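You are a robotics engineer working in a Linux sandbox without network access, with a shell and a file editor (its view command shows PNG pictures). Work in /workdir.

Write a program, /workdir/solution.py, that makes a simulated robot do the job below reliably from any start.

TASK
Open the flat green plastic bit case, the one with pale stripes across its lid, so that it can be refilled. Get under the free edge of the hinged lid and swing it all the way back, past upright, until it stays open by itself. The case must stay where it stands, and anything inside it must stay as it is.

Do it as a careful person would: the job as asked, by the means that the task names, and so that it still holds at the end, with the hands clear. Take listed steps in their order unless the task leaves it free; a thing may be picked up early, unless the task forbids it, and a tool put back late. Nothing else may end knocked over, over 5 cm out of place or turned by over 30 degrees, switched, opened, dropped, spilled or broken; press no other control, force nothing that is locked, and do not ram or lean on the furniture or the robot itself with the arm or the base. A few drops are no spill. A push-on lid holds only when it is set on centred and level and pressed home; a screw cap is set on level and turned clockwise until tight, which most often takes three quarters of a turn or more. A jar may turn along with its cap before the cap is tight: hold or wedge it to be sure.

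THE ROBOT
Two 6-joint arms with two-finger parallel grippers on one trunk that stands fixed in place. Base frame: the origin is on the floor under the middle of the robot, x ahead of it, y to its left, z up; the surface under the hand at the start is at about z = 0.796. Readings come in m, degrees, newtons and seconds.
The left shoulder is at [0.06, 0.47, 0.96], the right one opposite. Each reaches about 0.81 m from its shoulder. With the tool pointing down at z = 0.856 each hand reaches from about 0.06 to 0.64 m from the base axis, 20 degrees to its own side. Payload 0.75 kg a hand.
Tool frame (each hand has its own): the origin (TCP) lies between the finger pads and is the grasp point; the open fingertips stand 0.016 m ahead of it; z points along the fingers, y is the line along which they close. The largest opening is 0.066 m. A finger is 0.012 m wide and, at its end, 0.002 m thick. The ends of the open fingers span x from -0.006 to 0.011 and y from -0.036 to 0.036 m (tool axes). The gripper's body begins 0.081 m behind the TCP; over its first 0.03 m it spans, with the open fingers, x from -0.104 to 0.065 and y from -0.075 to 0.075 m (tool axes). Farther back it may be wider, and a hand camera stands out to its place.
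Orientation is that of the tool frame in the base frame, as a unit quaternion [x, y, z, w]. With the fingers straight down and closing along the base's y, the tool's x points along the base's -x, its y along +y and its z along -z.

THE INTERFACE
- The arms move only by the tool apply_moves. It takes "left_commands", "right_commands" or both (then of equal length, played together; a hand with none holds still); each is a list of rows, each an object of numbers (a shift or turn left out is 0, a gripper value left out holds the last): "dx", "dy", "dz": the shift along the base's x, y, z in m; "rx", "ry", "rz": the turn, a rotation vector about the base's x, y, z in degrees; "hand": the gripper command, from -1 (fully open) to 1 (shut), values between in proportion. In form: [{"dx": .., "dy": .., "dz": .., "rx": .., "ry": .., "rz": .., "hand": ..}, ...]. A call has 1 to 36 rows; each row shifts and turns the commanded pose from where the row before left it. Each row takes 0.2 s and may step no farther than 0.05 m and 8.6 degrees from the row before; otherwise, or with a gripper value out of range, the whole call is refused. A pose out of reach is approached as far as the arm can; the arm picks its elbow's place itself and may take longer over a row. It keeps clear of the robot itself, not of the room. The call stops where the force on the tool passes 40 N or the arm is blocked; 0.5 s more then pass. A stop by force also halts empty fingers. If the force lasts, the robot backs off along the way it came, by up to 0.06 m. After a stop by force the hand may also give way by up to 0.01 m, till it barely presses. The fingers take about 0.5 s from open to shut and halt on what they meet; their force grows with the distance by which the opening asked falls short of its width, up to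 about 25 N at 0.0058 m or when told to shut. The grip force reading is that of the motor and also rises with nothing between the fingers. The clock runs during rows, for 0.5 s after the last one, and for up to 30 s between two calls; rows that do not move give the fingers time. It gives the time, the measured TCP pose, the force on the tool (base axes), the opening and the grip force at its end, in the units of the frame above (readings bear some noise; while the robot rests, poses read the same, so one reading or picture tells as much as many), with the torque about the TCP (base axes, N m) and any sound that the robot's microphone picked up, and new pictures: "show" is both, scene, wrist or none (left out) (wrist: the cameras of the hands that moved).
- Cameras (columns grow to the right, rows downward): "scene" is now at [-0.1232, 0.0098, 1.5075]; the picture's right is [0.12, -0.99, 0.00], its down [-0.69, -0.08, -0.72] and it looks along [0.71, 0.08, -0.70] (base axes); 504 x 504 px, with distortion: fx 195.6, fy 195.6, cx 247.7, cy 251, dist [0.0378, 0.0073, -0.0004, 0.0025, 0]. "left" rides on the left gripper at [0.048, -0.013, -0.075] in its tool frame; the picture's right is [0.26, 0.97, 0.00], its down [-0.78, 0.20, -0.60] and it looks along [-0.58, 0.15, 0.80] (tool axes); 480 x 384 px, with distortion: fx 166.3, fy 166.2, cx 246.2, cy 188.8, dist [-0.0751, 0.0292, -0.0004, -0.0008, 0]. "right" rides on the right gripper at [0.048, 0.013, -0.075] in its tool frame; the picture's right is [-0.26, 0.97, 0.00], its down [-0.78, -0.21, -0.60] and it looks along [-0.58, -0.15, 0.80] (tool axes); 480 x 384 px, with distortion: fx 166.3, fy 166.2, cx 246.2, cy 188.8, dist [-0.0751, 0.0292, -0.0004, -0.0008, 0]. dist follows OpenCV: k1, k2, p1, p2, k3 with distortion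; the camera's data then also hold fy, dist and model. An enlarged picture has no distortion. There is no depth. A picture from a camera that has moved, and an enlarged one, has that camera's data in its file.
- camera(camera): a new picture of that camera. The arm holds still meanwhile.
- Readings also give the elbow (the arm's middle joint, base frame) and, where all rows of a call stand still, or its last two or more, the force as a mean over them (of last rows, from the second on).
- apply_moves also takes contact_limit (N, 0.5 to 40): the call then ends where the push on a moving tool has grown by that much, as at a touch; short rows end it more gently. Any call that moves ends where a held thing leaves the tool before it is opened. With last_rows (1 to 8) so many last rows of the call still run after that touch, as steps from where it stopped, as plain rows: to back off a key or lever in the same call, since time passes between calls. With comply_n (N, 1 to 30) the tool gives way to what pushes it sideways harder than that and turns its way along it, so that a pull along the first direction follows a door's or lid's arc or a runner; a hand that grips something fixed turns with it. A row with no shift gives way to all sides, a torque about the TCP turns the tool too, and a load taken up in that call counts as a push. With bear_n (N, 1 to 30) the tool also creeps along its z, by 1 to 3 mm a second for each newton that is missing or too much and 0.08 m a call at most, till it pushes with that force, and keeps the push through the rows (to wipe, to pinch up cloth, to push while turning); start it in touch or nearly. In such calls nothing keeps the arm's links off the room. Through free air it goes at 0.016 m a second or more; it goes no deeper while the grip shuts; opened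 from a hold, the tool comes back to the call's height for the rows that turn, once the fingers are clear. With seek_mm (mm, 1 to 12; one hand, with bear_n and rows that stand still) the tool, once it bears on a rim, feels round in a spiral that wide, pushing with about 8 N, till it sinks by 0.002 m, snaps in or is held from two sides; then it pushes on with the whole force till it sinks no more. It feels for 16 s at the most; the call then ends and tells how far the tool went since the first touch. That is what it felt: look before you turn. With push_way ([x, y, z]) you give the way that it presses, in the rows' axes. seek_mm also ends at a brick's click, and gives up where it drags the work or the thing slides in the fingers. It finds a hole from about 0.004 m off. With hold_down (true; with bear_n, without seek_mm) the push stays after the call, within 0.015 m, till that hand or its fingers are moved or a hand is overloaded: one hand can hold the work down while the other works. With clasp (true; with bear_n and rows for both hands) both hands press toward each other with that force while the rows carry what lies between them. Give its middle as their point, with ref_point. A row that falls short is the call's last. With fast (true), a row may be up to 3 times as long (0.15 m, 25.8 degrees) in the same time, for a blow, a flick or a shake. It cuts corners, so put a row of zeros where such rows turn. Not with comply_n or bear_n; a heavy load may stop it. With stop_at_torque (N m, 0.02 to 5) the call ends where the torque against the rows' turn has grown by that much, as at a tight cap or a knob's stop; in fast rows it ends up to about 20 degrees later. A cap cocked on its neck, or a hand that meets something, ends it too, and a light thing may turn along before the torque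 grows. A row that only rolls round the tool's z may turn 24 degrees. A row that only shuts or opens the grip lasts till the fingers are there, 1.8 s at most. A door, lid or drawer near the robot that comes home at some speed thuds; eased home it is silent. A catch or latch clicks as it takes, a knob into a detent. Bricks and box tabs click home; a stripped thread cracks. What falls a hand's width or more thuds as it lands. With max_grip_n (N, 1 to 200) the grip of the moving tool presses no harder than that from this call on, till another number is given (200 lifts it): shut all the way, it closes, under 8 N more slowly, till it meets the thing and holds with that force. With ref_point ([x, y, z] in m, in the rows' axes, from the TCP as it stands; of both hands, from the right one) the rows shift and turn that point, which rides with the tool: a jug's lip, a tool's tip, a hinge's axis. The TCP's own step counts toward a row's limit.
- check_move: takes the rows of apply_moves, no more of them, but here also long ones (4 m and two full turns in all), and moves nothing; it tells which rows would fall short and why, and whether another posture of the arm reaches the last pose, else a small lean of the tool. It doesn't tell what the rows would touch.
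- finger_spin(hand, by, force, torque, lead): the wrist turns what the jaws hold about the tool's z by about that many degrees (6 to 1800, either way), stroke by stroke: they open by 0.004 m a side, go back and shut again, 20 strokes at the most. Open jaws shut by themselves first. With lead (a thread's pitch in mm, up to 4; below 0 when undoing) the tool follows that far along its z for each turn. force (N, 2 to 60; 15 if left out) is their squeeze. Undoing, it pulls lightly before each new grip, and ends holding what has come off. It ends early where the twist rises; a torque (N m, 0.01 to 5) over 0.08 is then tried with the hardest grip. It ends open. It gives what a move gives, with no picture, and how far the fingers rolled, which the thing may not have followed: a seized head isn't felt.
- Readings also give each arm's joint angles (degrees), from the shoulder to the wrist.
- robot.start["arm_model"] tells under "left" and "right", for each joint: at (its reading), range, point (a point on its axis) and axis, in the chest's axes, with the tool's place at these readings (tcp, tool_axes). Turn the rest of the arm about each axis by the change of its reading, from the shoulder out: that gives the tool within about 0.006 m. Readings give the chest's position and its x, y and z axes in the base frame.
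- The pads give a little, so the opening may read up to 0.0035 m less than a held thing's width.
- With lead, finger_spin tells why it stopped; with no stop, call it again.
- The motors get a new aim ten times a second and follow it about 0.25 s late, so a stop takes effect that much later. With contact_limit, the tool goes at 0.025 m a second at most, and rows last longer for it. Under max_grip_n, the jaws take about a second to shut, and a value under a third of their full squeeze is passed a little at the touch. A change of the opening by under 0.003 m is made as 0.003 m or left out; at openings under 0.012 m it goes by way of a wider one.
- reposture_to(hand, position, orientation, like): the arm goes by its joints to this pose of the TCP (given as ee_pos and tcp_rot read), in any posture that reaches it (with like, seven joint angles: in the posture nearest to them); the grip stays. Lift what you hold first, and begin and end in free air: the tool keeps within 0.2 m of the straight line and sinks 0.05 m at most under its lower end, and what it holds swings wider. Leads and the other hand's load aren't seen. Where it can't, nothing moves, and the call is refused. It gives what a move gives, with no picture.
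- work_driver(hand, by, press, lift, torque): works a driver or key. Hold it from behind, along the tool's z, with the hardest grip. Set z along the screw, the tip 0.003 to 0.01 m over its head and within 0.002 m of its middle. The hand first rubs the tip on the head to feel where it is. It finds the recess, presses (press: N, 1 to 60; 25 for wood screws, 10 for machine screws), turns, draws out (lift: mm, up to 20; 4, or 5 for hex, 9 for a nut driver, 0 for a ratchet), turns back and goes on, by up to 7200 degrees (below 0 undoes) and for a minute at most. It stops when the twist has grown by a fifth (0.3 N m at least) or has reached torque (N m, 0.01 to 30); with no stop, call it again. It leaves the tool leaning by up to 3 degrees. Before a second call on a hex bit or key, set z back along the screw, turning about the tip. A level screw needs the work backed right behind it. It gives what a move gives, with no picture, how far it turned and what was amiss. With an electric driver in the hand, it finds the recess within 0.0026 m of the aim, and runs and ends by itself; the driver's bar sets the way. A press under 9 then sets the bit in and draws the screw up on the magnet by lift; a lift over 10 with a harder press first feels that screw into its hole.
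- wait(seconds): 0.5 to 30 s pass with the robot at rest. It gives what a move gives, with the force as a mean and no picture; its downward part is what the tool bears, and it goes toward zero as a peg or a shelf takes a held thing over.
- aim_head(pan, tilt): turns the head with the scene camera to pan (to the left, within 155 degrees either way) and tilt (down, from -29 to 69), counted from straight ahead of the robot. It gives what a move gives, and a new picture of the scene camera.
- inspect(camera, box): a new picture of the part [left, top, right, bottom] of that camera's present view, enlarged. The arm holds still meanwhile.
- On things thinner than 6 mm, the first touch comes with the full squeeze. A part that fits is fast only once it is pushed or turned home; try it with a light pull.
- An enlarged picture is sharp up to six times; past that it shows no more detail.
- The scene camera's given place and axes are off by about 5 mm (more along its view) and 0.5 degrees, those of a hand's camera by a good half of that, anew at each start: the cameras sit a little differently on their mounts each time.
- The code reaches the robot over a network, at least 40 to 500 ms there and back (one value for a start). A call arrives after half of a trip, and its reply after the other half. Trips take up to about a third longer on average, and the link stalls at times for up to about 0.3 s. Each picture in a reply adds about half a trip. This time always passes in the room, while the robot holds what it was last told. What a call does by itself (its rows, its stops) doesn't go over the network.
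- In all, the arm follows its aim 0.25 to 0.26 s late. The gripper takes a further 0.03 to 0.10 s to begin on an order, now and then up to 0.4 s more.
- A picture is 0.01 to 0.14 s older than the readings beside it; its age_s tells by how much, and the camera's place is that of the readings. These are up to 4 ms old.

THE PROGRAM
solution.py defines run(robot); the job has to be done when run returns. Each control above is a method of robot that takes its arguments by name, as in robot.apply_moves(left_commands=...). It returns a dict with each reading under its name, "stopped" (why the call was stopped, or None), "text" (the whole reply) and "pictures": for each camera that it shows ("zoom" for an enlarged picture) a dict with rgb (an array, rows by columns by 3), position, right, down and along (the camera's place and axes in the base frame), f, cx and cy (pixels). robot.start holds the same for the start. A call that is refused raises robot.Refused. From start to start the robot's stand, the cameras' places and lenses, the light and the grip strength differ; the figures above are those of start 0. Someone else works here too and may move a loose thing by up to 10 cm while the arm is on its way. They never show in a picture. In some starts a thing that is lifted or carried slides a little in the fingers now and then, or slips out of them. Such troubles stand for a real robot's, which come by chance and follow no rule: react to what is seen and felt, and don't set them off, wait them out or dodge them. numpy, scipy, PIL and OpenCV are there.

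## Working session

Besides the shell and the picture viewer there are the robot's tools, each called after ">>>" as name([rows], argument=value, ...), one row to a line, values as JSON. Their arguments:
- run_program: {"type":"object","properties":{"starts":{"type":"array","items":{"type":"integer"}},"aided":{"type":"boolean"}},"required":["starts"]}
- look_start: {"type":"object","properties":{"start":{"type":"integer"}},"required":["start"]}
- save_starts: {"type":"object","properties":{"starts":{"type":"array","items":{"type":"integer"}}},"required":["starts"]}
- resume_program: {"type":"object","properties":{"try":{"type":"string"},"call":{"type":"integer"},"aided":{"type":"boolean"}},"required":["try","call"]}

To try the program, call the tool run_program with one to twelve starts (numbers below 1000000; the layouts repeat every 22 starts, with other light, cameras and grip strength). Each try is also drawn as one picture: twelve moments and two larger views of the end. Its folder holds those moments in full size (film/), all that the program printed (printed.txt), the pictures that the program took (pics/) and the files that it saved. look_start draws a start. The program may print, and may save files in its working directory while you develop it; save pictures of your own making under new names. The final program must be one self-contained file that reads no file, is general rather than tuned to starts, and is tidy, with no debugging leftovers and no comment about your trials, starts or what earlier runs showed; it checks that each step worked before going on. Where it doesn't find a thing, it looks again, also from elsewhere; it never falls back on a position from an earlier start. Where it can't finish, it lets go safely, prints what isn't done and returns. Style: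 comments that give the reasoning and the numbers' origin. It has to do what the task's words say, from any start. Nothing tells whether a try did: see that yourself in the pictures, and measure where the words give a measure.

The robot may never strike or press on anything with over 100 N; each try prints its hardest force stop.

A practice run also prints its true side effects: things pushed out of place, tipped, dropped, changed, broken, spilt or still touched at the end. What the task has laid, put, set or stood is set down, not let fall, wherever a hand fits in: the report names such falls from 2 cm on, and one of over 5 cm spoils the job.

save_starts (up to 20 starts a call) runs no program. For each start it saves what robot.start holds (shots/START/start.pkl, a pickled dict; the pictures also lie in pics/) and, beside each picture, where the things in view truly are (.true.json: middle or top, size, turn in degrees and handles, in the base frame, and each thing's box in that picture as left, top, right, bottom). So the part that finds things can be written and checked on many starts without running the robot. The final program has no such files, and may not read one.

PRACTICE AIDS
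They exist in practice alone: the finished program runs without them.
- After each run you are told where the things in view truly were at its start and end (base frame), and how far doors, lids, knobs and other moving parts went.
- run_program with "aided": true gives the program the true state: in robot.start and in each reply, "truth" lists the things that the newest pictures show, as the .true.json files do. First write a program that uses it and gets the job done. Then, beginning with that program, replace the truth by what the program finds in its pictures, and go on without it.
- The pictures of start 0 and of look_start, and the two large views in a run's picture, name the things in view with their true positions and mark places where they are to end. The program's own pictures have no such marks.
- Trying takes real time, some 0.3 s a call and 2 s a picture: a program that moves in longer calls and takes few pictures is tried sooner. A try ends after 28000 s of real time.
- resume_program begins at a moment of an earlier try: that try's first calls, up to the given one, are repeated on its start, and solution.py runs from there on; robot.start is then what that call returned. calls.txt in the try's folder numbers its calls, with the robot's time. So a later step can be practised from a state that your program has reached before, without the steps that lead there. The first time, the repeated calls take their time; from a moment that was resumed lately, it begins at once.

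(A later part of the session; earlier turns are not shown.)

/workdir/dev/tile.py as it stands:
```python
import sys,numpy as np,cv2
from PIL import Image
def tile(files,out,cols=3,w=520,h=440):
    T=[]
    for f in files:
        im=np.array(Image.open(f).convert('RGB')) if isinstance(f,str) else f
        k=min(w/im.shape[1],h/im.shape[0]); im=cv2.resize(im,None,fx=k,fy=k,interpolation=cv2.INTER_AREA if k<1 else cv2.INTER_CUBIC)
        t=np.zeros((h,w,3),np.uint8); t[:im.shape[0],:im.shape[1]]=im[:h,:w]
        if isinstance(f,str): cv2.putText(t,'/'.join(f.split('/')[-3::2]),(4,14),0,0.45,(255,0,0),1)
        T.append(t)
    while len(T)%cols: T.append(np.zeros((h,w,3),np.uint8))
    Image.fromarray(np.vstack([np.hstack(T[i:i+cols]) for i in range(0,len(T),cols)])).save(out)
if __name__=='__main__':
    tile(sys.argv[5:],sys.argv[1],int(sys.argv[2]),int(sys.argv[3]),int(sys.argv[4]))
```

>>> run_program(starts=[0], aided=true)

```text
start 0: the program ran to its end; ended at 39 s after 40 calls; force stops 0; side effects: none; picture: runs/006_start0/film.png
truly, at the start (base frame, m): bit case lid middle [0.404, -0.002, 0.845], turned to 21.3 degrees (shut 0.0, open 100.0); solder spool middle [0.392, 0.013, 0.822], turned -90.0 degrees; green bit case middle [0.4, 0.0, 0.805], turned -90.0 degrees; black test probe middle [0.533, -0.199, 0.802], turned 91.0 degrees; red test probe middle [0.569, -0.214, 0.802], turned 87.0 degrees; soldering iron cord middle [0.573, 0.253, 0.805]; blue rag middle [0.629, 0.23, 0.81], its own corners [[0.66, 0.292, 0.797], [0.744, 0.174, 0.817], [0.642, 0.205, 0.834], [0.525, 0.336, 0.8]], 27% lying open
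truly, at the end (base frame, m): bit case lid middle [0.495, -0.003, 0.881], turned to 100.0 degrees (shut 0.0, open 100.0); solder spool middle [0.407, 0.011, 0.822], turned -90.0 degrees; soldering iron cord middle [0.573, 0.253, 0.805]; green bit case middle [0.413, -0.002, 0.805], turned -90.0 degrees; blue rag middle [0.629, 0.23, 0.81], its own corners [[0.66, 0.292, 0.797], [0.744, 0.174, 0.817], [0.642, 0.205, 0.834], [0.525, 0.336, 0.8]], 27% lying open; black test probe middle [0.533, -0.199, 0.802], turned 91.0 degrees; cream power strip middle [0.709, 0.103, 0.813], turned -147.0 degrees; red test probe middle [0.569, -0.214, 0.802], turned 87.0 degrees; teal soldering iron middle [0.719, 0.35, 0.815], turned 0.0 degrees; soldering iron plug middle [0.762, 0.134, 0.823], turned -147.0 degrees; soldering iron rest top [0.725, 0.35, 0.799], turned -90.0 degrees; green block battery middle [0.635, 0.515, 0.82], turned -78.0 degrees
truly, parts that move: bit case lid turns from 0 (shut) to 100 (open) degrees: 21.3 at the start, 21.3 to 100 on the way, 100 at the end
 [-17.3, -24.7, -4.9] None
    lid 94.9    [0.392, 0.012, 0.822] -90.0 0    [0.4, -0.001, 0.805] -90.0 0[]
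    lid 94.9    [0.392, 0.012, 0.822] -90.0 0    [0.4, -0.001, 0.805] -90.0 0[]
right goal [0.4726 0.     0.9388] err [-0.3  0.3  0.8] off [2.9 0.2 1.8] rot [0.3 0.1 0.7] F [-17.2, -24.9, -3.8] None
    lid 97.1    [0.392, 0.012, 0.822] -90.0 0    [0.4, -0.001, 0.805] -90.0 0[]
    lid 97.1    [0.392, 0.012, 0.822] -90.0 0    [0.4, -0.001, 0.805] -90.0 0[]
right goal [0.4764 0.     0.9382] err [ 0.3 -0.2 -0.3] off [ 3.1 -0.1  1.2] rot [0.3 0.1 0.8] F [-18.4, -25.0, -3.6] None
    lid 99.0    [0.392, 0.012, 0.822] -90.0 0    [0.4, -0.001, 0.805] -90.0 0[]
    lid 99.1    [0.392, 0.012, 0.822] -90.0 0    [0.4, -0.001, 0.805] -90.0 0[]
right goal [0.4803 0.     0.9374] err [-1.1  0.8  0.2] off [2.9 0.1 1.4] rot [0.4 0.1 0.7] F [-19.5, -26.9, -4.4] None
    lid 100.0    [0.393, 0.012, 0.822] -89.0 0    [0.4, -0.001, 0.805] -89.0 0[]
    lid 100.0    [0.393, 0.012, 0.822] -89.0 0    [0.4, -0.001, 0.805] -89.0 0[]
right goal [0.4841 0.     0.9365] err [-0.8  1.4  0.6] off [ 3.8 -0.6  1.2] rot [0.5 0.1 0.8] F [-19.1, -26.1, -4.8] None
    lid 100.0    [0.394, 0.012, 0.824] -89.0 1    [0.401, -0.001, 0.806] -89.0 1[]
    lid 100.0    [0.394, 0.012, 0.824] -89.0 1    [0.401, -0.001, 0.806] -89.0 1[]
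right goal [0.4879 0.     0.9355] err [ 0.3 -0.2 -0.4] off [ 4.4 -1.7  0.8] rot [0.4 0.1 0.8] F [-18.6, -26.2, -4.7] None
    lid 99.8    [0.402, 0.01, 0.822] -88.0 0    [0.409, -0.002, 0.805] -88.0 0[]
    lid 100.0    [0.402, 0.01, 0.822] -88.0 0    [0.409, -0.002, 0.805] -88.0 0[]
right goal [0.4916 0.     0.9344] err [-0.3 -0.4  0.3] off [ 4.1 -1.5  1.1] rot [0.4 0.1 0.8] F [-20.6, -25.6, -4.1] None
    lid 100.0    [0.404, 0.01, 0.823] -88.0 1    [0.41, -0.003, 0.806] -88.0 1[]
    lid 100.0    [0.404, 0.01, 0.823] -88.0 1    [0.41, -0.003, 0.806] -88.0 1[]
right goal [0.4687 0.     0.9392] err [  3.6  -3.3 -25.5] off [ 4.4 -1.2  0.8] rot [-1.7  1.5  0.5] F [19.3, 29.3, 1.1] None
    lid 100.0    [0.407, 0.011, 0.822] -90.0 0    [0.413, -0.002, 0.805] -90.0 0[]
right goal [0.3609 0.     0.9598] err [3.5 2.6 2.6] off [ 1.5  1.4 21.3] rot [-1.3  0.6  0.6] F [9.6, 22.7, -0.3] None
    lid 100.0    [0.407, 0.011, 0.822] -90.0 0    [0.413, -0.002, 0.805] -90.0 0[]
right goal [ 0.315 -0.17   1.014] err [ 0.4  4.4 13.5] off [-1.3 -0.6 19.2] rot [-0.2  0.1  0.1] F [8.6, 12.6, 2.4] None
    lid 100.0    [0.407, 0.011, 0.822] -90.0 0    [0.413, -0.002, 0.805] -90.0 0[]
```

```bash
cd /workdir; head -36 runs/006_start0/printed.txt | cut -c1-150| sed -e 's/right goal//' ; P=runs/006_start0/pics; python3 dev/tile.py dev/a.png 4 400 320 $(ls $P/*right.png | sed -n '2,4p;7,8p;11p;13p;15p;17p;19p;22p;29p')
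```

```text
left goal [0.395 0.19  0.914] err [-3.3  1.1  3.6] off [0. 0. 0.] rot [-0.2  0.9 -0.3] F [-10.8, 3.5, 1.3] None
 [0.295 0.    0.964] err [-0.8 -6.   0.2] off [0. 0. 0.] rot [-0.1  0.4  0.1] F [-6.2, -17.0, -2.8] None
    lid 21.3    [0.392, 0.013, 0.822] -90.0 0    [0.4, 0.0, 0.805] -90.0 0[]
 [0.295 0.    0.914] err [1.  2.6 4.8] off [ 0.6  4.8 -0.2] rot [0.4 0.  0.2] F [1.4, 3.6, 6.3] None
    lid 21.3    [0.392, 0.013, 0.822] -90.0 0    [0.4, 0.0, 0.805] -90.0 0[]
 [0.2916 0.     0.8663] err [ 0.4  2.3 -0.1] off [-0.2  2.7 -4. ] rot [0.6 0.3 0.7] F [1.7, 2.1, 4.4] None
    lid 21.3    [0.392, 0.013, 0.822] -90.0 0    [0.4, 0.0, 0.805] -90.0 0[]
 [0.2916 0.     0.8663] err [-0.5 -0.1 -3.4] off [-0.5  0.9 -3.9] rot [-0.  -0.2  0.8] F [0.5, 5.4, 2.9] None
    lid 21.3    [0.392, 0.013, 0.822] -90.0 0    [0.4, 0.0, 0.805] -90.0 0[]
 [0.3056 0.     0.8609] err [-3.2 -2.5  1.4] off [-0.   1.  -1.1] rot [ 0.1 -0.3  0.6] F [-1.8, -8.4, 4.7] None
    lid 21.3    [0.392, 0.013, 0.822] -90.0 0    [0.4, 0.0, 0.805] -90.0 0[]
 [0.3196 0.     0.8554] err [-1.9 -1.8 -0.9] off [ 2.5  3.  -2.3] rot [-0.2 -0.2  0.6] F [-4.4, -15.1, 4.6] None
    lid 21.3    [0.392, 0.013, 0.822] -90.0 0    [0.4, 0.0, 0.805] -90.0 0[]
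 [0.3382 0.     0.8482] err [-0.5 -0.9 -0.1] off [ 4.   4.4 -1.5] rot [-0.2 -0.2  0.6] F [-5.5, -14.7, 4.6] None
    lid 21.3    [0.392, 0.013, 0.822] -90.0 0    [0.4, 0.0, 0.805] -90.0 0[]
 [0.3454 0.     0.8578] err [ 0.3  0.2 -6.4] off [ 4.4  5.1 -1.4] rot [-0.9 -0.2  1. ] F [-4.2, -11.6, 1.5] None
    lid 23.7    [0.393, 0.013, 0.822] -90.0 0    [0.4, 0.0, 0.805] -90.0 0[]
 [0.3496 0.     0.8687] err [ -0.4  -0.9 -16.5] off [4.2 5.  3.7] rot [-2.2  0.5  1.2] F [-1.4, -3.0, -8.2] None
    lid 25.2    [0.393, 0.013, 0.822] -90.0 0    [0.4, 0.0, 0.805] -90.0 0[]
 [0.3569 0.     0.8825] err [-0.3  1.  -6.1] off [ 4.5  5.7 16.9] rot [-2.4  0.6  1.2] F [-0.2, -1.1, -9.8] None
    lid 34.3    [0.393, 0.013, 0.822] -90.0 0    [0.4, 0.0, 0.805] -90.0 0[]
 [0.3661 0.     0.8952] err [ 0.1  1.2 -1. ] off [ 4.7  4.9 21.8] rot [-2.4  0.6  1.1] F [-0.4, -1.5, -9.7] None
    lid 41.7    [0.392, 0.012, 0.822] -90.0 0    [0.4, -0.001, 0.805] -90.0 0[]
 [0.3778 0.     0.9075] err [ 0.1 -0.6 -0.4] off [ 4.6  3.9 22.6] rot [-2.7  0.5  0.9] F [-1.4, 1.5, -6.5] None
    lid 49.4    [0.392, 0.012, 0.822] -90.0 0    [0.4, -0.001, 0.805] -90.0 0[]
 [0.3911 0.     0.9182] err [-0.1  2.5  3. ] off [ 4.6  4.4 22.9] rot [-1.8  0.6  0.7] F [-2.3, -4.3, -7.0] None
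    lid 57.5    [0.392, 0.012, 0.822] -90.0 0    [0.4, -0.001, 0.805] -90.0 0[]
 [0.4056 0.     0.9269] err [1.  0.8 8.5] off [ 4.6  2.4 20.5] rot [-1.   0.1  0.7] F [-4.4, -10.5, -4.5] None
    lid 66.3    [0.392, 0.012, 0.822] -90.0 0    [0.4, -0.001, 0.805] -90.0 0[]
 [0.4212 0.     0.9336] err [ 0.6  1.2 13.5] off [ 3.8  1.8 13.7] rot [-0.  -0.3  0.8] F [-12.6, -21.3, -2.2] None
    lid 73.9    [0.392, 0.012, 0.822] -90.0 0    [0.4, -0.001, 0.805] -90.0 0[]
 [0.4376 0.     0.9382] err [-0.8 -0.3  1.6] off [3.4 0.8 2.9] rot [ 0.3 -0.1  0.8] F [-13.2, -23.3, -4.5] None
    lid 80.1    [0.392, 0.012, 0.822] -90.0 0    [0.4, -0.001, 0.805] -90.0 0[]
 [0.4492 0.     0.9396] err [ 1.6 -0.3  0.8] off [4.  1.  1.6] rot [ 0.3 -0.   0.8] F [-15.3, -23.1, -4.8] None
    lid 86.5    [0.392, 0.012, 0.822] -90.0 0    [0.4, -0.001, 0.805] -90.0 0[]
 [0.457  0.     0.9399] err [ 0.3  0.5 -1.1] off [2.7 1.3 1. ] rot [ 0.3 -0.   0.7] F [-16.3, -24.4, -4.2] None
```

View /workdir/dev/a.png

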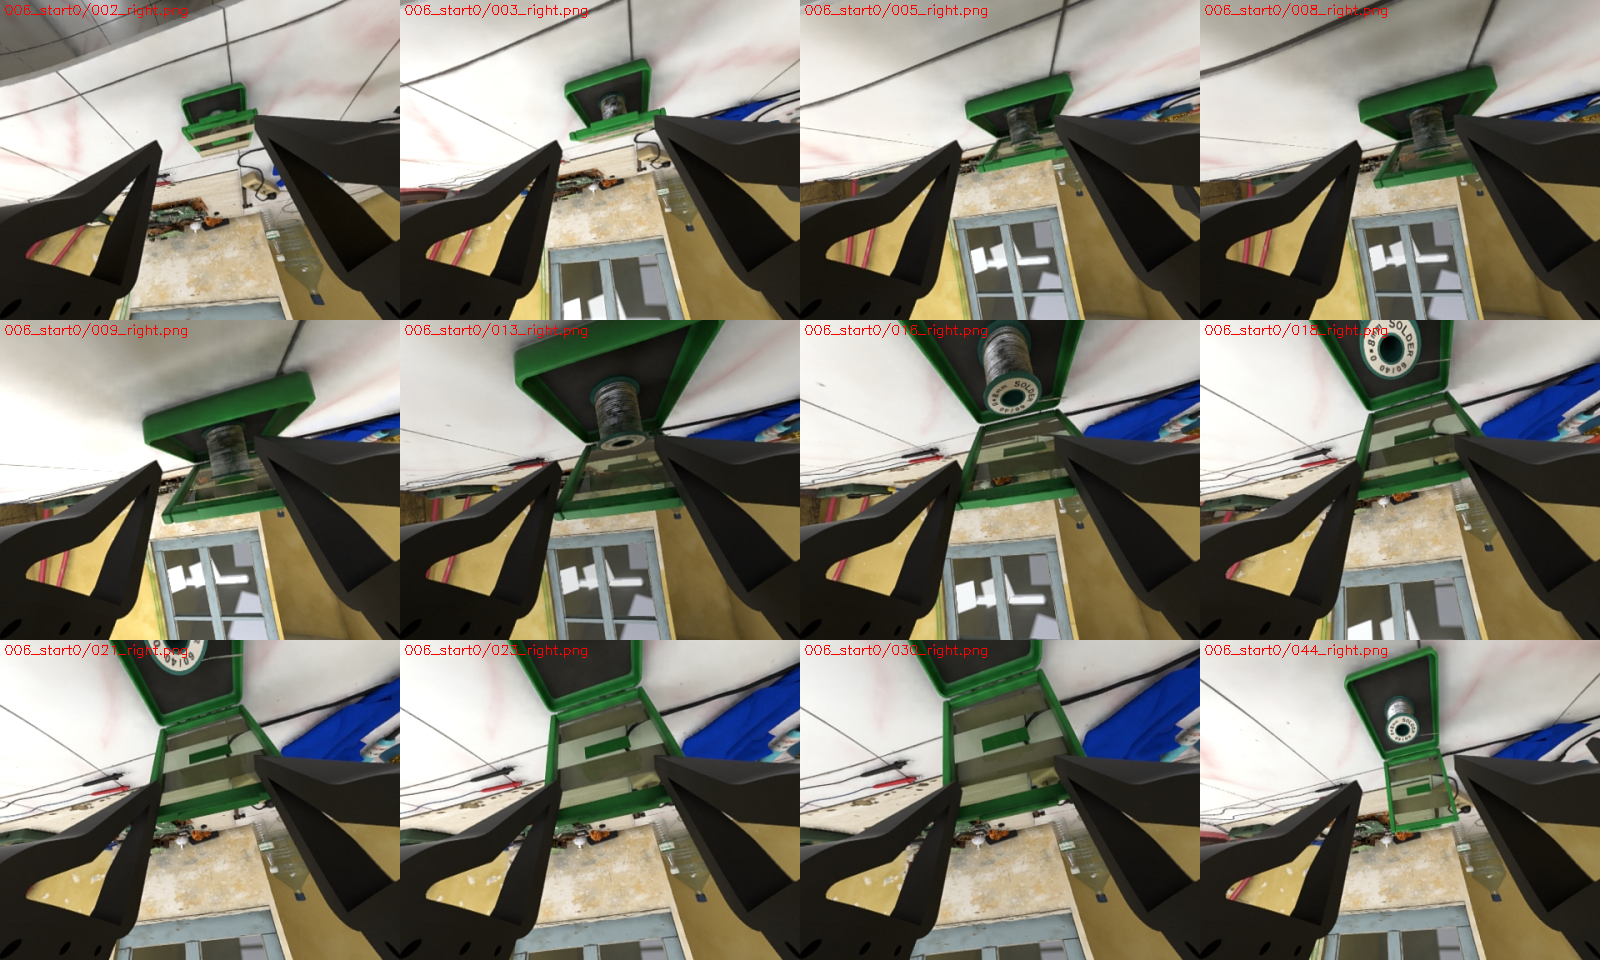

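```bash
cd /workdir; python3 - <<'E'
from PIL import Image
import numpy as np,cv2
P='runs/004_start0/pics/'
ims=[np.array(Image.open(f).convert('RGB')) for f in [P+'080_zoom.png',P+'076_zoom.png',P+'070_zoom.png','runs/006_start0/pics/030_right.png']]
ims[0]=ims[0][20:340,60:460];ims[1]=ims[1][0:320,60:460];ims[2]=ims[2][20:340,60:460];ims[3]=ims[3][0:240,110:410]
ims=[cv2.resize(i,(800,640),interpolation=cv2.INTER_CUBIC) for i in ims]
Image.fromarray(np.vstack([np.hstack(ims[:2]),np.hstack(ims[2:])])).save('dev/a.png')
E
cat runs/006_start0/pics/030_right.json; ls runs/006_start0/pics | tr '\n' ' '
```

```text
{"position": [0.3928, 0.0115, 0.9809], "right": [0.2108, 0.9687, 0.1315], "down": [0.3769, -0.2046, 0.9034], "along": [0.902, -0.1408, -0.4082], "f": 166.3, "cx": 246.2, "cy": 188.8, "fy": 166.2, "dist": [-0.0751, 0.0292, -0.0004, -0.0008, 0], "model": "radial", "age_s": 0.127}000_left.json 000_left.png 000_right.json 000_right.png 000_scene.json 000_scene.png 001_left.json 001_left.png 002_right.json 002_right.png 003_right.json 003_right.png 005_right.json 005_right.png 006_right.json 006_right.png 007_right.json 007_right.png 008_right.json 008_right.png 009_right.json 009_right.png 011_right.json 011_right.png 012_right.json 012_right.png 013_right.json 013_right.png 014_right.json 014_right.png 016_right.json 016_right.png 017_right.json 017_right.png 018_right.json 018_right.png 019_right.json 019_right.png 021_right.json 021_right.png 022_right.json 022_right.png 023_right.json 023_right.png 024_zoom.json 024_zoom.png 025_right.json 025_right.png 026_zoom.json 026_zoom.png 027_right.json 027_right.png 029_zoom.json 029_zoom.png 030_right.json 030_right.png 031_zoom.json 031_zoom.png 032_right.json 032_right.png 033_zoom.json 033_zoom.png 034_right.json 034_right.png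 035_zoom.json 035_zoom.png 036_right.json 036_right.png 037_zoom.json 037_zoom.png 038_right.json 038_right.png 039_zoom.json 039_zoom.png 040_right.json 040_right.png 042_zoom.json 042_zoom.png 043_right.json 043_right.png 044_right.json 044_right.png 045_right.json 045_right.png 047_zoom.json 047_zoom.png 
```

View /workdir/dev/a.png

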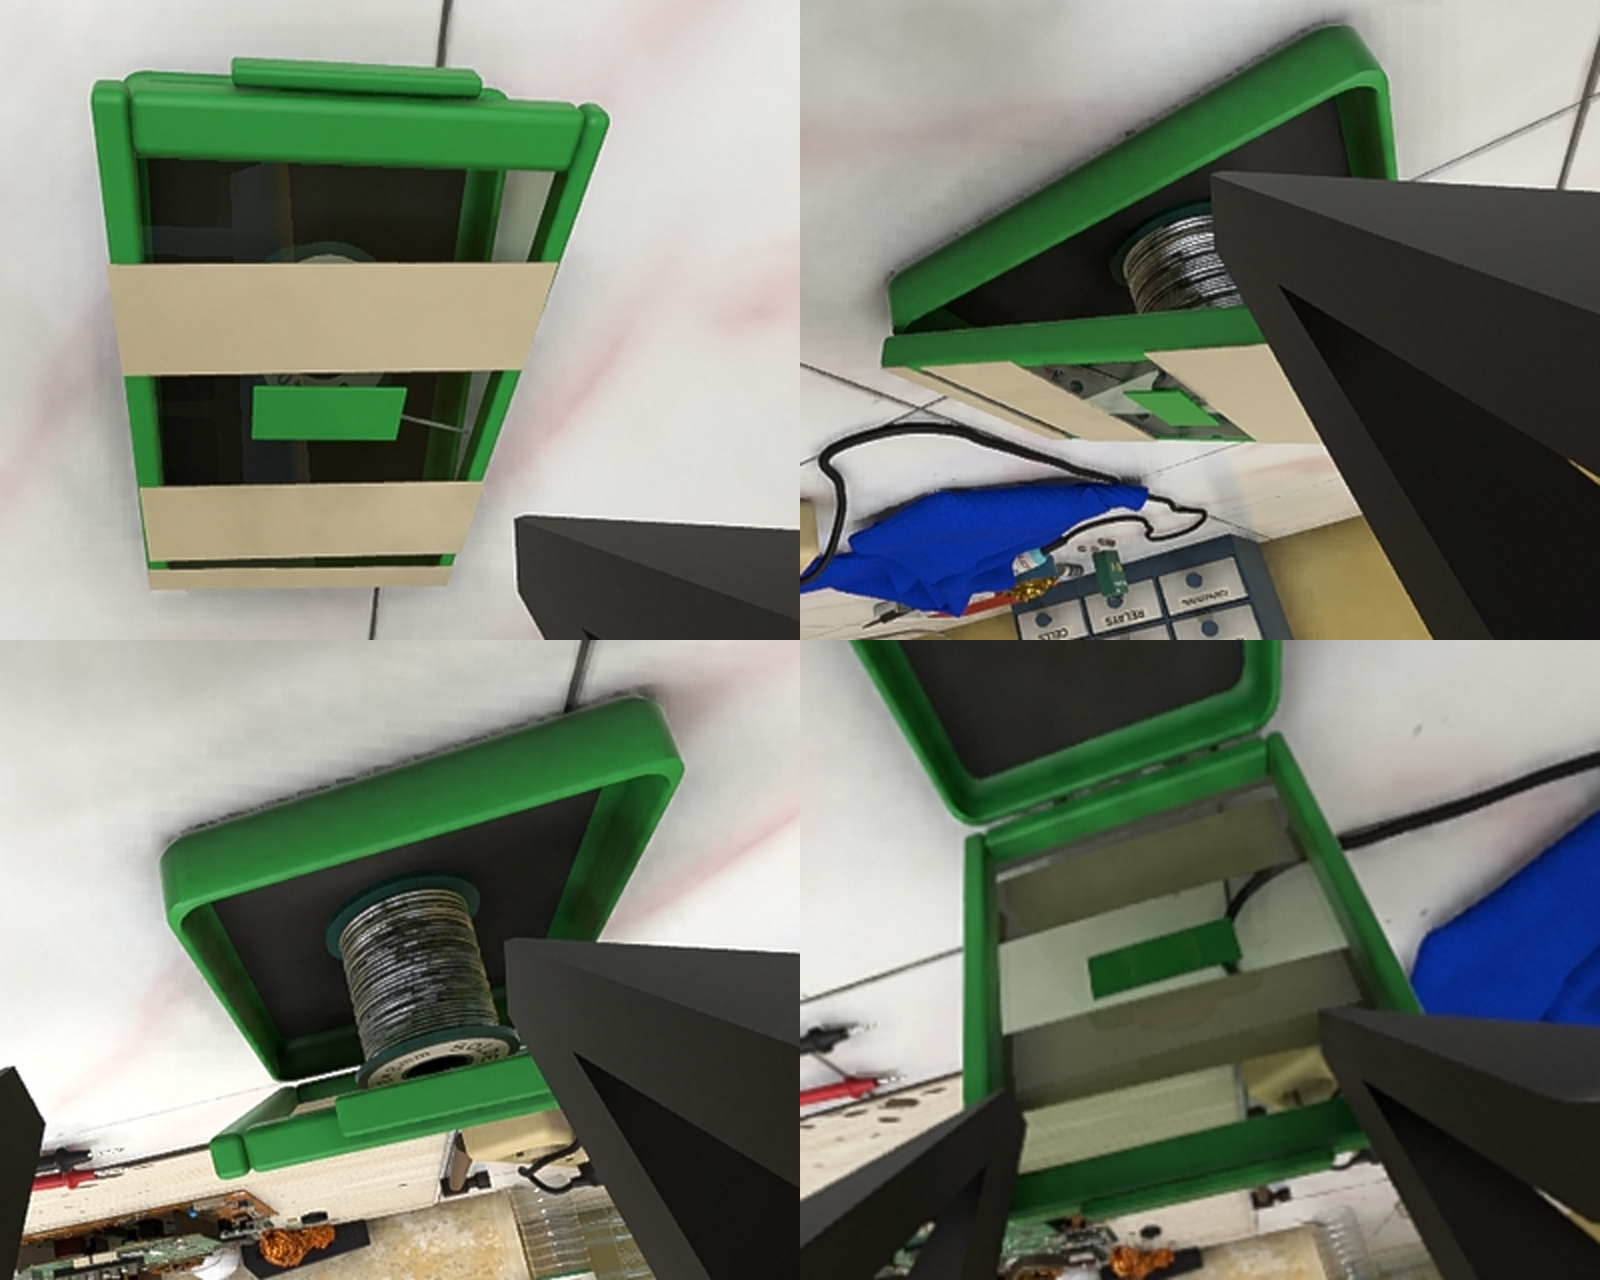

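```bash
cd /workdir; cat > dev/vis.py <<'E'
import cv2, numpy as np
from scipy.spatial.transform import Rotation as Rot
D=dict(wall=3.0,floor=4.0,side=7.0,thick=12.0,under=0.5,front=15.0,back=5.0,tab0=1.0,tab1=6.0,tabr=136.0,tabw=25.0,
       lab0=52.0,lab1=68.0,labw=21.0,s0=9.0,s1=33.0,s2=72.0,s3=96.0,tw=52.5,lw=52.5,ll=130.0,tl=130.,th=18.,lb=0.,tb=0.,fr=129.5)
def parts(d):
    tw,lw,tl,th,tb=d['tw'],d['lw'],d['tl'],d['th'],d['tb']; w=d['wall']; u,t=d['under'],d['thick']
    P=[(0,1,(-tl+5,-tw,-th),(-tb-5,-tw+w,0)),(0,1,(-tl+5,tw-w,-th),(-tb-5,tw,0)),
       (0,1,(-tl,-tw+5,-th),(-tl+w,tw-5,0)),(0,1,(-tb-w,-tw+5,-th),(-tb,tw-5,0)),
       (0,0,(-tl+w,-tw+w,-th),(-tb-w,tw-w,-th+d['floor'])),
       (1,1,(-d['ll'],-lw,u),(-d['lb'],-lw+d['side'],t)),(1,1,(-d['ll'],lw-d['side'],u),(-d['lb'],lw,t)),
       (1,1,(-d['fr'],-lw+d['side'],u),(-130+d['front'],lw-d['side'],t)),(1,1,(-d['back'],-lw+d['side'],u),(-d['lb'],lw-d['side'],t)),
       (1,1,(-d['tabr'],-d['tabw'],d['tab0']),(-129,d['tabw'],d['tab1'])),
       (1,1,(-d['lab1'],-d['labw'],t),(-d['lab0'],d['labw'],t+.5)),
       (1,2,(-d['s1'],-lw,t),(-d['s0'],lw,t+.5)),(1,2,(-d['s3'],-lw,t),(-d['s2'],lw,t+.5)),(1,2,(-6,-lw,t),(0,lw,t+.5))]
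    return np.array([p[0] for p in P],bool),np.array([p[1] for p in P]),np.array([p[2] for p in P])/1e3,np.array([p[3] for p in P])/1e3
class Model:
    def __init__(s,d):
        s.lid,s.kind,s.lo,s.hi=parts(d)
        pts=[];dirs=[];own=[]
        _,_,lo0,hi0=parts(D)
        for i in np.flatnonzero(s.kind==1):
            lo,hi=s.lo[i],s.hi[i]
            for a in range(3):
                n=int((hi0[i,a]-lo0[i,a])/0.003)
                if n<2: continue
                b,c=(a+1)%3,(a+2)%3
                for vb in (lo[b],hi[b]):
                    for vc in (lo[c],hi[c]):
                        p=np.zeros((n,3)); p[:,a]=np.linspace(lo[a]+.002,hi[a]-.002,n); p[:,b]=vb; p[:,c]=vc
                        pts.append(p); dirs.append(np.tile(np.eye(3)[a],(n,1))); own.append(np.full(n,i))
        s.pts=np.vstack(pts); s.dirs=np.vstack(dirs); s.own=np.concatenate(own); s.onlid=s.lid[s.own]
    def cast(s,pose,eye,rays):
        Rm,t,ang=pose
        best=np.full(len(rays),np.inf); kind=np.full(len(rays),-1)
        for onlid in (False,True):
            M=Rm@Rot.from_euler('y',ang*onlid,degrees=True).as_matrix()
            o=(eye-t)@M; inv=1/(rays@M+1e-12)
            for i in np.flatnonzero(s.lid==onlid):
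                a=(s.lo[i]-o)*inv; b=(s.hi[i]-o)*inv
                n=np.minimum(a,b).max(1); f=np.maximum(a,b).min(1)
                h=(n<f)&(n>0)&(n<best); best[h]=n[h]; kind[h]=s.kind[i]
        return kind,best
    def world(s,pose,pts,onlid):
        Rm,t,ang=pose
        q=np.where(onlid[:,None],pts@Rot.from_euler('y',ang,degrees=True).as_matrix().T,pts)
        return q@Rm.T+t
class View:
    def __init__(s,p):
        s.rgb=p['rgb']; s.eye=np.array(p['position'],float)
        s.ax=Rot.from_matrix(np.array([p['right'],p['down'],p['along']]).T).as_matrix()
        s.f=p['f']; s.K=np.array([[p['f'],0,p['cx']],[0,p.get('fy',p['f']),p['cy']],[0,0,1.]]); s.dist=np.array(p.get('dist',np.zeros(5)),float)
        im=cv2.GaussianBlur(s.rgb.astype(np.float32),(0,0),0.7)
        s.ex=im[...,1]-np.maximum(im[...,0],im[...,2]); s.ratio=s.ex/(im[...,1]+15)
        s.green=s.ratio>0.22
    def project(s,P):
        c=(np.atleast_2d(P)-s.eye)@s.ax; c[:,2]=np.maximum(c[:,2],1e-3)
        x,y=c[:,0]/c[:,2],c[:,1]/c[:,2]; r2=x*x+y*y; k1,k2,p1,p2,k3=s.dist
        g=1+r2*(k1+r2*(k2+r2*k3))
        return np.c_[s.K[0,0]*(x*g+2*p1*x*y+p2*(r2+2*x*x))+s.K[0,2],s.K[1,1]*(y*g+p1*(r2+2*y*y)+2*p2*x*y)+s.K[1,2]]
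    def rays(s,uv):
        n=cv2.undistortPoints(np.asarray(uv,float).reshape(-1,1,2),s.K,s.dist).reshape(-1,2)
        r=np.c_[n,np.ones(len(n))]@s.ax.T
        return r/np.linalg.norm(r,axis=1,keepdims=True)
def sample(img,uv):
    return cv2.remap(img,uv[...,0].astype(np.float32),uv[...,1].astype(np.float32),cv2.INTER_LINEAR,borderMode=cv2.BORDER_REPLICATE)
def outline(m,v,pose,hidden=None):
    P=m.world(pose,m.pts,m.onlid); uv=v.project(P)
    H,W=v.green.shape
    ok=(uv[:,0]>4)&(uv[:,0]<W-5)&(uv[:,1]>4)&(uv[:,1]<H-5)&((P-v.eye)@v.ax[:,2]>0.02)
    idx=np.flatnonzero(ok)
    if hidden is not None: idx=idx[~hidden[uv[idx,1].astype(int),uv[idx,0].astype(int)]]
    if len(idx)==0: return idx,uv[idx],uv[idx]
    P=P[idx];uv=uv[idx]
    tg=v.project(m.world(pose,m.pts[idx]+1e-3*m.dirs[idx],m.onlid[idx]))-uv
    n=np.c_[-tg[:,1],tg[:,0]]/(np.linalg.norm(tg,axis=1,keepdims=True)+1e-9)
    rng=np.linalg.norm(P-v.eye,axis=1)
    def side(k): return m.cast(pose,v.eye,v.rays(uv+k*n))
    (ka,da),(kb,db)=side(0.15),side(-0.15)
    ga,gb=ka==1,kb==1
    keep=(ga!=gb)&(np.abs(np.where(ga,da,db)-rng)<0.004)&(np.minimum(da,db)>rng-0.004)
    keep&=((side(2.0)[0]==1)==ga)&((side(-2.0)[0]==1)==gb)
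    n[ga]*=-1
    return idx[keep],uv[keep],n[keep]
def find_edges(v,uv,n,reach):
    ts=np.arange(-reach-2,reach+2.01,0.5)
    pos=uv[:,None]+ts[None,:,None]*n[:,None]
    ex,ra=sample(v.ex,pos),sample(v.ratio,pos)
    drop=ex[:,3:-5]-ex[:,5:-3]; tt=ts[4:-4]
    ok=(ra[:,:-8]>0.2)&(ra[:,8:]<0.6*ra[:,:-8])
    pk=np.zeros_like(ok); pk[:,1:-1]=(drop[:,1:-1]>=drop[:,:-2])&(drop[:,1:-1]>drop[:,2:])
    sc=np.where(ok&pk&(drop>2),np.sqrt(np.abs(drop))*np.exp(-(tt/reach)**2),0)
    j=np.clip(sc.argmax(1),1,len(tt)-2); r=np.arange(len(uv))
    a,b,c=drop[r,j-1],drop[r,j],drop[r,j+1]
    return sc.max(1)>0, tt[j]+0.25*np.clip((a-c)/(a-2*b+c-1e-6),-1,1)
MID=np.array([-0.065,0,0])
def nudge(pose,x):
    Rm,t,ang=pose
    R2=Rot.from_rotvec(x[3:6],degrees=True).as_matrix()@Rm
    return R2,t+Rm@MID-R2@MID+x[:3]/1e3,ang+x[6]
def refine(m,v,pose,sig,reaches=(12,12,8,8,5,5,3,3,3),hidden=None):
    tot=np.zeros(7); sig=np.array(sig,float)
    for reach in reaches:
        idx,uv,n=outline(m,v,pose,hidden)
        if len(idx)<10: return pose,None
        ok,off=find_edges(v,uv,n,reach)
        pts,ol=m.pts[idx],m.onlid[idx]
        J=np.stack([((v.project(m.world(nudge(pose,e*0.1),pts,ol))-uv)*n).sum(1)/0.1 for e in np.eye(7)],1)
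        x=np.zeros(7); sc=reach/5
        for it in range(6):
            w=ok/(1+((off-J@x)/(sc*(3 if it==0 else 1)))**2)/(3*sc)**2
            A=J.T@(w[:,None]*J)+np.diag(sig**-2)
            x=np.linalg.solve(A,J.T@(w*off)-tot/sig**2)
        pose=nudge(pose,x); tot+=x
    res=off-J@x; good=ok&(np.abs(res)<1.5)
    return pose,dict(tray=(good[~ol].sum(),(~ol).sum()),lid=(good[ol].sum(),ol.sum()),sd=np.sqrt(np.diag(np.linalg.inv(A))),idx=idx,uv=uv+(J@x)[:,None]*n,n=n,good=good,ok=ok,res=res,rms=np.sqrt(np.mean(res[good]**2)),J=J)
def align(m,v,pose,maxdeg=10):
    H,W=v.green.shape; st=3
    uv=np.stack(np.meshgrid(np.arange(1,W,st),np.arange(1,H,st)),-1)
    kind=m.cast(pose,v.eye,v.rays(uv.reshape(-1,2)))[0].reshape(uv.shape[:2])
    pred=cv2.GaussianBlur((kind==1).astype(np.float32),(0,0),1); obs=v.green[1::st,1::st].astype(np.float32)
    k=int(min(v.f*np.radians(maxdeg),120)/st)
    c=cv2.matchTemplate(cv2.copyMakeBorder(obs,k,k,k,k,cv2.BORDER_CONSTANT,value=0),pred,cv2.TM_CCORR)
    j=np.array(cv2.minMaxLoc(c)[3])-k
    mid=uv[kind==1].mean(0); a,b=v.rays([mid,mid+j*st])
    Q=Rot.from_rotvec(np.cross(a,b)).as_matrix()
    return Q@pose[0],v.eye+Q@(pose[1]-v.eye),pose[2]
def draw(v,info,k=2):
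    im=cv2.resize(v.rgb,None,fx=k,fy=k,interpolation=cv2.INTER_CUBIC)
    for p,g in zip(info['uv'],info['good']): cv2.circle(im,tuple(np.round((p+.5)*k-.5).astype(int).tolist()),1,(255,0,255) if g else (255,160,0),-1)
    return im
def load(f):
    import json; from PIL import Image
    p=json.load(open(f[:-4]+'.json')); p['rgb']=np.array(Image.open(f).convert('RGB')); return p
E
cat > dev/t1.py <<'E'
import sys; sys.path.insert(0,'dev')
from vis import *; from tile import tile; import time
m=Model(D); ims=[]
L=[(f'runs/004_start0/pics/{n}_zoom.png',21.3) for n in '001 002 003 066 068 070 074 076 080'.split()]+[('runs/006_start0/pics/030_right.png',97.1),('runs/006_start0/pics/016_right.png',57.5),('runs/006_start0/pics/009_right.png',21.3)]
for f,a in L:
    v=View(load(f)); t=time.time()
    pose=(np.eye(3),np.array([0.465,0,0.814]),a)
    pose=align(m,v,pose)
    pose,info=refine(m,v,pose,[15,15,15,5,5,5,5])
    print(f[-14:],(pose[1]*1e3).round(1),Rot.from_matrix(pose[0]).as_rotvec(degrees=True).round(1),round(pose[2],1),np.array(info['tray']),np.array(info['lid']),info['sd'].round(1),info['rms'].round(2),round(time.time()-t,2))
    im=draw(v,info); lo=np.maximum(info['uv'].min(0)*2-30,0).astype(int); hi=(info['uv'].max(0)*2+30).astype(int)
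    ims.append(im[lo[1]:hi[1],lo[0]:hi[0]])
tile(ims,'dev/a.png',4,420,400)
E
python3 dev/t1.py
```

```text
s/001_zoom.png [464.9 -13.8 812.2] [-0.2  2.6 -0.4] 18.0 [ 55 105] [104 190] [1.6 0.3 2.  0.4 0.5 0.3 0.3] 0.3 0.12
s/002_zoom.png [485.7   2.7 803.7] [-0.1 -4.8  2.5] 24.1 [ 89 172] [ 71 202] [0.4 0.6 1.5 0.3 0.6 0.2 0.6] 0.59 0.11
s/003_zoom.png [484.9 -14.2 812.5] [-2.7 -3.  -0.9] 20.6 [ 79 169] [ 55 201] [0.2 0.3 0.9 0.3 0.5 0.2 0.4] 0.42 0.11
s/066_zoom.png [481.4  -8.  818.6] [-2.1 -7.5  0.2] 21.7 [ 88 108] [ 77 161] [0.5 0.3 0.9 0.5 0.6 0.4 0.4] 0.43 0.11
s/068_zoom.png [469.    6.3 830.5] [-1.1 -1.9  1. ] 18.8 [ 63 120] [35 78] [0.5 0.3 0.5 0.5 0.5 0.4 0.3] 0.39 0.11
s/070_zoom.png [469.7  20.2 844.1] [  2.2 -10.4   4.6] 23.0 [100 168] [23 97] [0.9 0.3 0.7 0.5 0.7 0.5 0.3] 0.53 0.11
s/074_zoom.png [468.9  -9.4 808.6] [-2.8 -9.  -2.5] 24.8 [ 54 115] [100 210] [0.5 0.7 1.6 0.4 0.8 0.4 0.8] 0.69 0.11
s/076_zoom.png [451.    6.4 802.4] [-2.7 -1.   1.8] 23.1 [ 60 154] [ 35 147] [0.4 1.1 0.9 0.4 0.6 0.6 0.6] 0.43 0.11
s/080_zoom.png [464.2 -13.3 814.7] [-4.9 -1.  -1.8] 19.7 [ 7 18] [ 99 180] [0.5 0.4 2.  1.  1.5 0.3 1.3] 0.42 0.11
/030_right.png [462.1   3.5 827.6] [-0.1 -2.   0.7] 99.2 [12 29] [137 299] [0.3 0.8 3.  0.4 2.7 0.6 2.7] 0.71 0.09
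/016_right.png [458.5  12.2 828. ] [-0.3 -2.9  1. ] 53.3 [62 78] [117 296] [0.6 0.2 0.4 0.3 0.5 0.4 0.4] 0.58 0.1
/009_right.png [461.   20.1 831.8] [ 0.5 -4.   2.3] 21.0 [ 90 154] [ 71 276] [0.5 0.3 0.2 0.2 0.3 0.5 0.2] 0.33 0.11
```

View /workdir/dev/a.png

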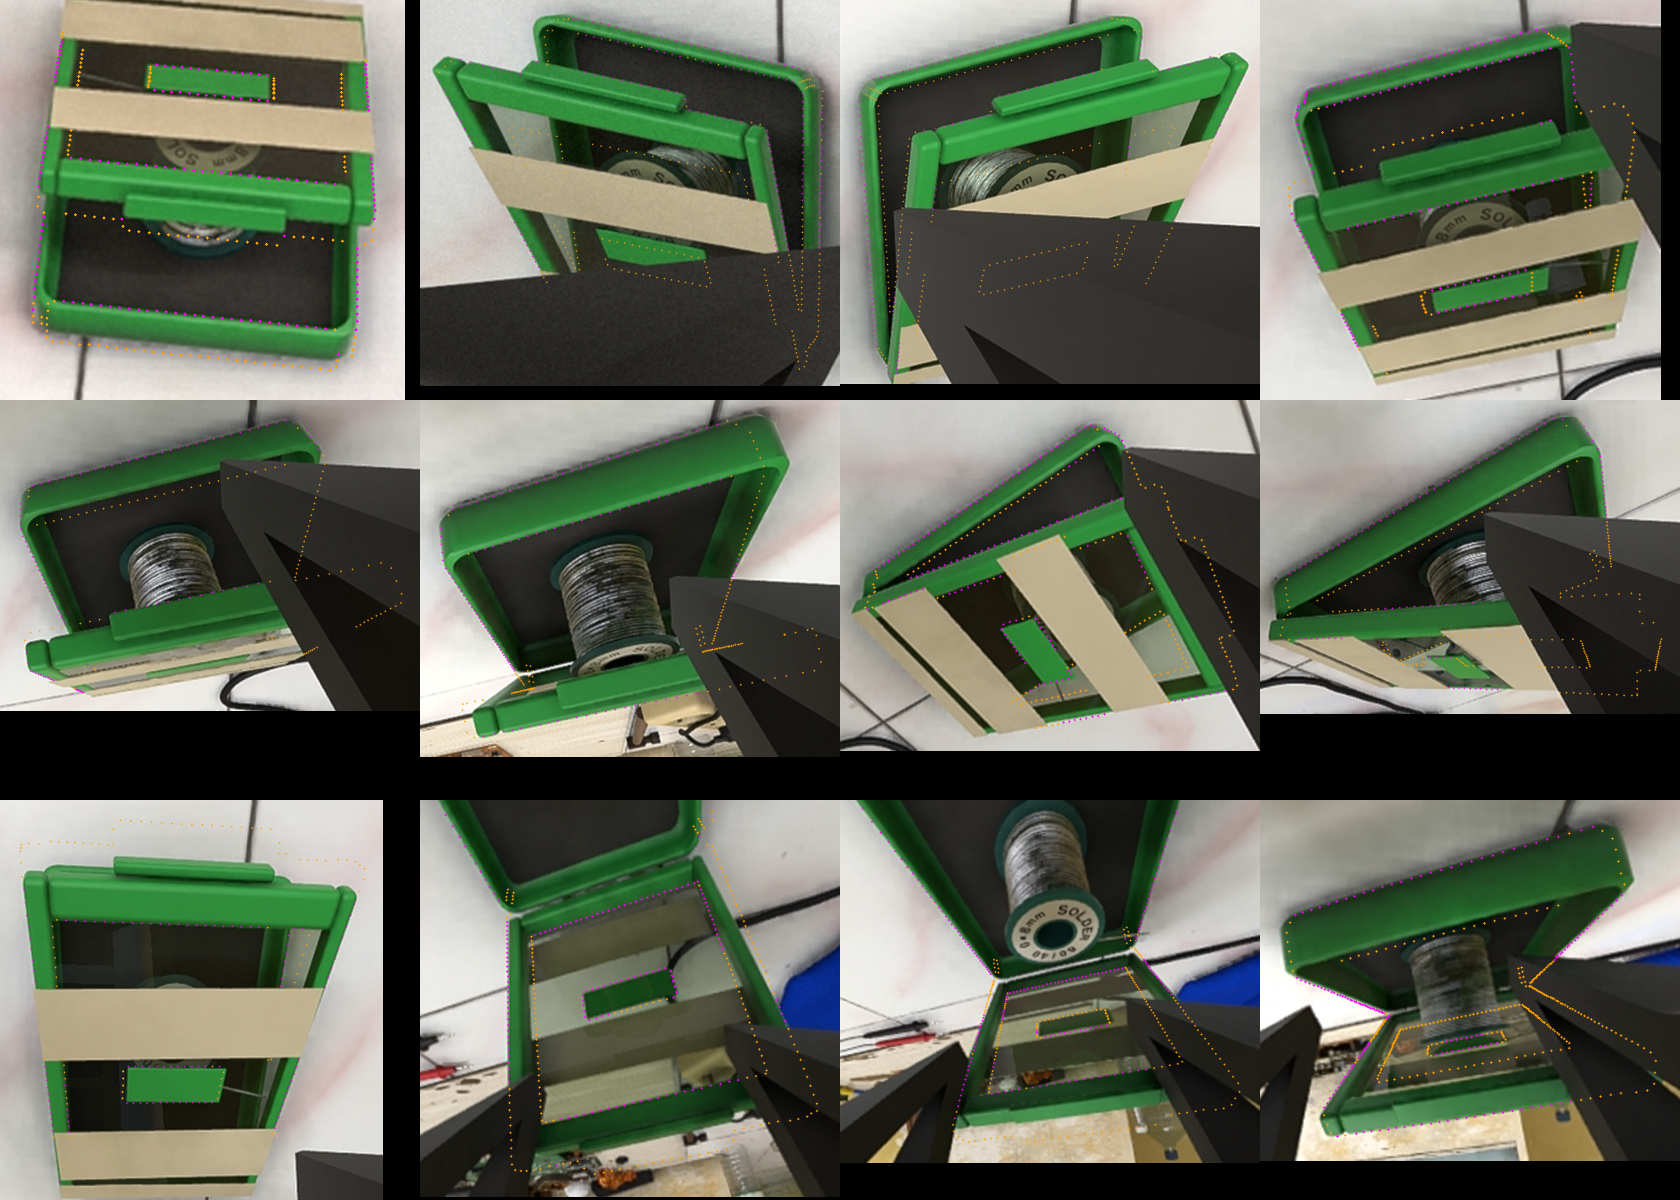

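```bash
cd /workdir; cat > dev/t2.py <<'E'
import sys; sys.path.insert(0,'dev')
from vis import *; from scipy.optimize import least_squares; from PIL import Image
v=View(load('runs/004_start0/pics/080_zoom.png'))
uv=(np.array([[92,82],[609,106],[149,590],[447,584]])+.5)/2-.5+[60,20]
def P(x,L): 
    return np.array([[-L,-.0525,.012],[-L,.0525,.012],[0,-.0525,.012],[0,.0525,.012]])@Rot.from_rotvec(x[3:6]).as_matrix().T+x[:3]
r=least_squares(lambda x:(v.project(P(x,x[6]))-uv).ravel(),[0.465,0,0.814,0,0.37,0,0.13]); print(r.x,np.degrees(r.x[3:6]),r.fun)
X,Y=np.meshgrid(np.arange(-0.15,0.01,0.0002),np.arange(-0.065,0.065,0.0002))
Q=np.stack([X,Y,X*0+.012],-1).reshape(-1,3)@Rot.from_rotvec(r.x[3:6]).as_matrix().T+r.x[:3]
im=sample(v.rgb,v.project(Q).reshape(*X.shape,2))
for k in range(0,160,10): cv2.line(im,(k*5,0),(k*5,649),(255,0,0),1); cv2.putText(im,str(k-150),(k*5+2,12),0,.4,(255,0,0))
for k in range(5,130,10): cv2.line(im,(0,k*5),(799,k*5),(0,0,255),1); cv2.putText(im,str(k-65),(2,k*5-2),0,.4,(0,0,255))
a=np.array(Image.open('runs/005_start0/pics/039_zoom.png').convert('RGB'))[40:300,170:400]
a=cv2.resize(a,(575,650),interpolation=cv2.INTER_CUBIC)
Image.fromarray(np.hstack([im,a])).save('dev/a.png')
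E
python3 dev/t2.py
```

```text
[ 0.46846877 -0.01313333  0.81437187 -0.07560369  0.28979406 -0.04661391
  0.12898063] [-4.33177216 16.60397657 -2.67078056] [-0.1153328  -0.1570581  -0.03389483  0.17545264  0.2220531   0.08769461
  0.04079106 -0.10270161]
```

View /workdir/dev/a.png

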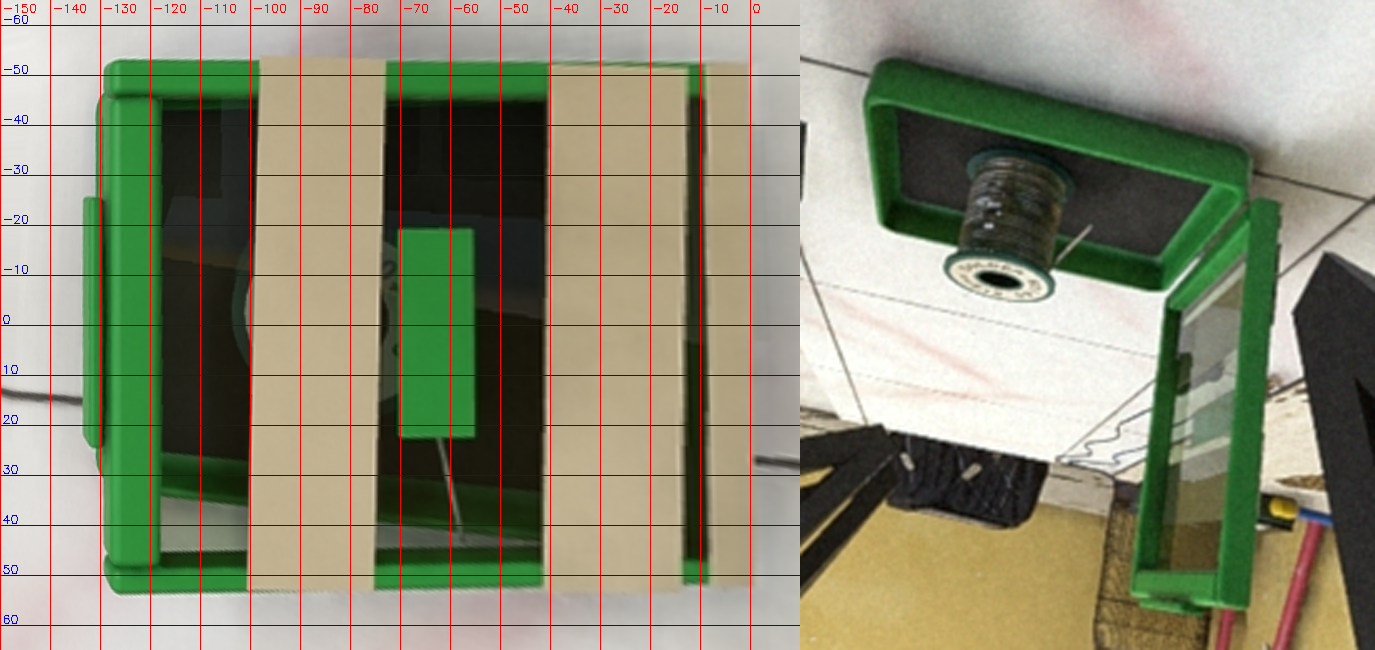

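```bash
cd /workdir; python3 - <<'E'
s=open('dev/vis.py').read()
i=s.index('D=dict');j=s.index('def parts')
s=s[:i]+'''D=dict(wall=5.0,floor=4.0,side=6.0,thick=12.0,under=0.5,front=11.0,back=6.0,tab0=1.0,tab1=6.0,tabr=135.0,tabw=25.0,
       lab0=55.5,lab1=70.5,labw=21.0,s0=13.0,s1=41.5,s2=74.0,s3=100.0,tw=52.5,lw=52.5,ll=130.0,tl=130.,th=18.,lb=0.,tb=0.,fr=129.5)
'''+s[j:]
s=s.replace("(-6,-lw,t),(0,lw,t+.5)","(-9,-lw,t),(0,lw,t+.5)")
s+='''
FINGER=np.array([(0.008,0.032,0.017),(-0.007,0.032,0.017),(0.008,0.037,0.017),(0.021,0.033,-0.035),(0.016,0.056,-0.025),(-0.024,0.032,-0.040),(-0.02,0.07,-0.045),(0.014,0.09,-0.05)])
CAM={'right':([0.048,0.013,-0.075],[[-0.256,0.967,0],[-0.776,-0.206,-0.597],[-0.577,-0.153,0.802]]),'left':([0.048,-0.013,-0.075],[[0.256,0.967,0],[-0.776,0.206,-0.597],[-0.577,0.153,0.802]])}
def toolpose(v,h):
    p,A=CAM[h]; Rt=v.ax@Rot.from_matrix(np.array(A)).as_matrix()
    return Rt,v.eye-Rt@p
def fingers(v,Rt,tcp,grow=0.004):
    m=np.zeros(v.green.shape,np.uint8)
    for sg in (1,-1):
        uv=v.project((FINGER*[1,sg,1])@Rt.T+tcp)
        hull=cv2.convexHull(np.round(uv).astype(np.int32))
        cv2.fillConvexPoly(m,hull,1)
        if grow: cv2.polylines(m,[hull],True,1,int(2*grow/0.1*v.f))
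    return m>0
'''
open('dev/vis.py','w').write(s)
E
cat > dev/t3.py <<'E'
import sys; sys.path.insert(0,'dev')
from vis import *; from tile import tile; import time
ims=[]
for s in (0,3,5,8,12,17):
  for h in ('left','right'):
    v=View(load(f'shots/{s}/pics/000_{h}.png'))
    im=v.rgb.copy()
    for g,c in ((0,(255,0,0)),(0.004,(0,255,255))):
        mk=fingers(v,*toolpose(v,h),grow=g).astype(np.uint8)
        cv2.drawContours(im,cv2.findContours(mk,cv2.RETR_LIST,cv2.CHAIN_APPROX_NONE)[0],-1,c,1)
    ims.append(im)
tile(ims,'dev/a.png',4,400,320)
E
python3 dev/t3.py
```

```text
(no output)
```

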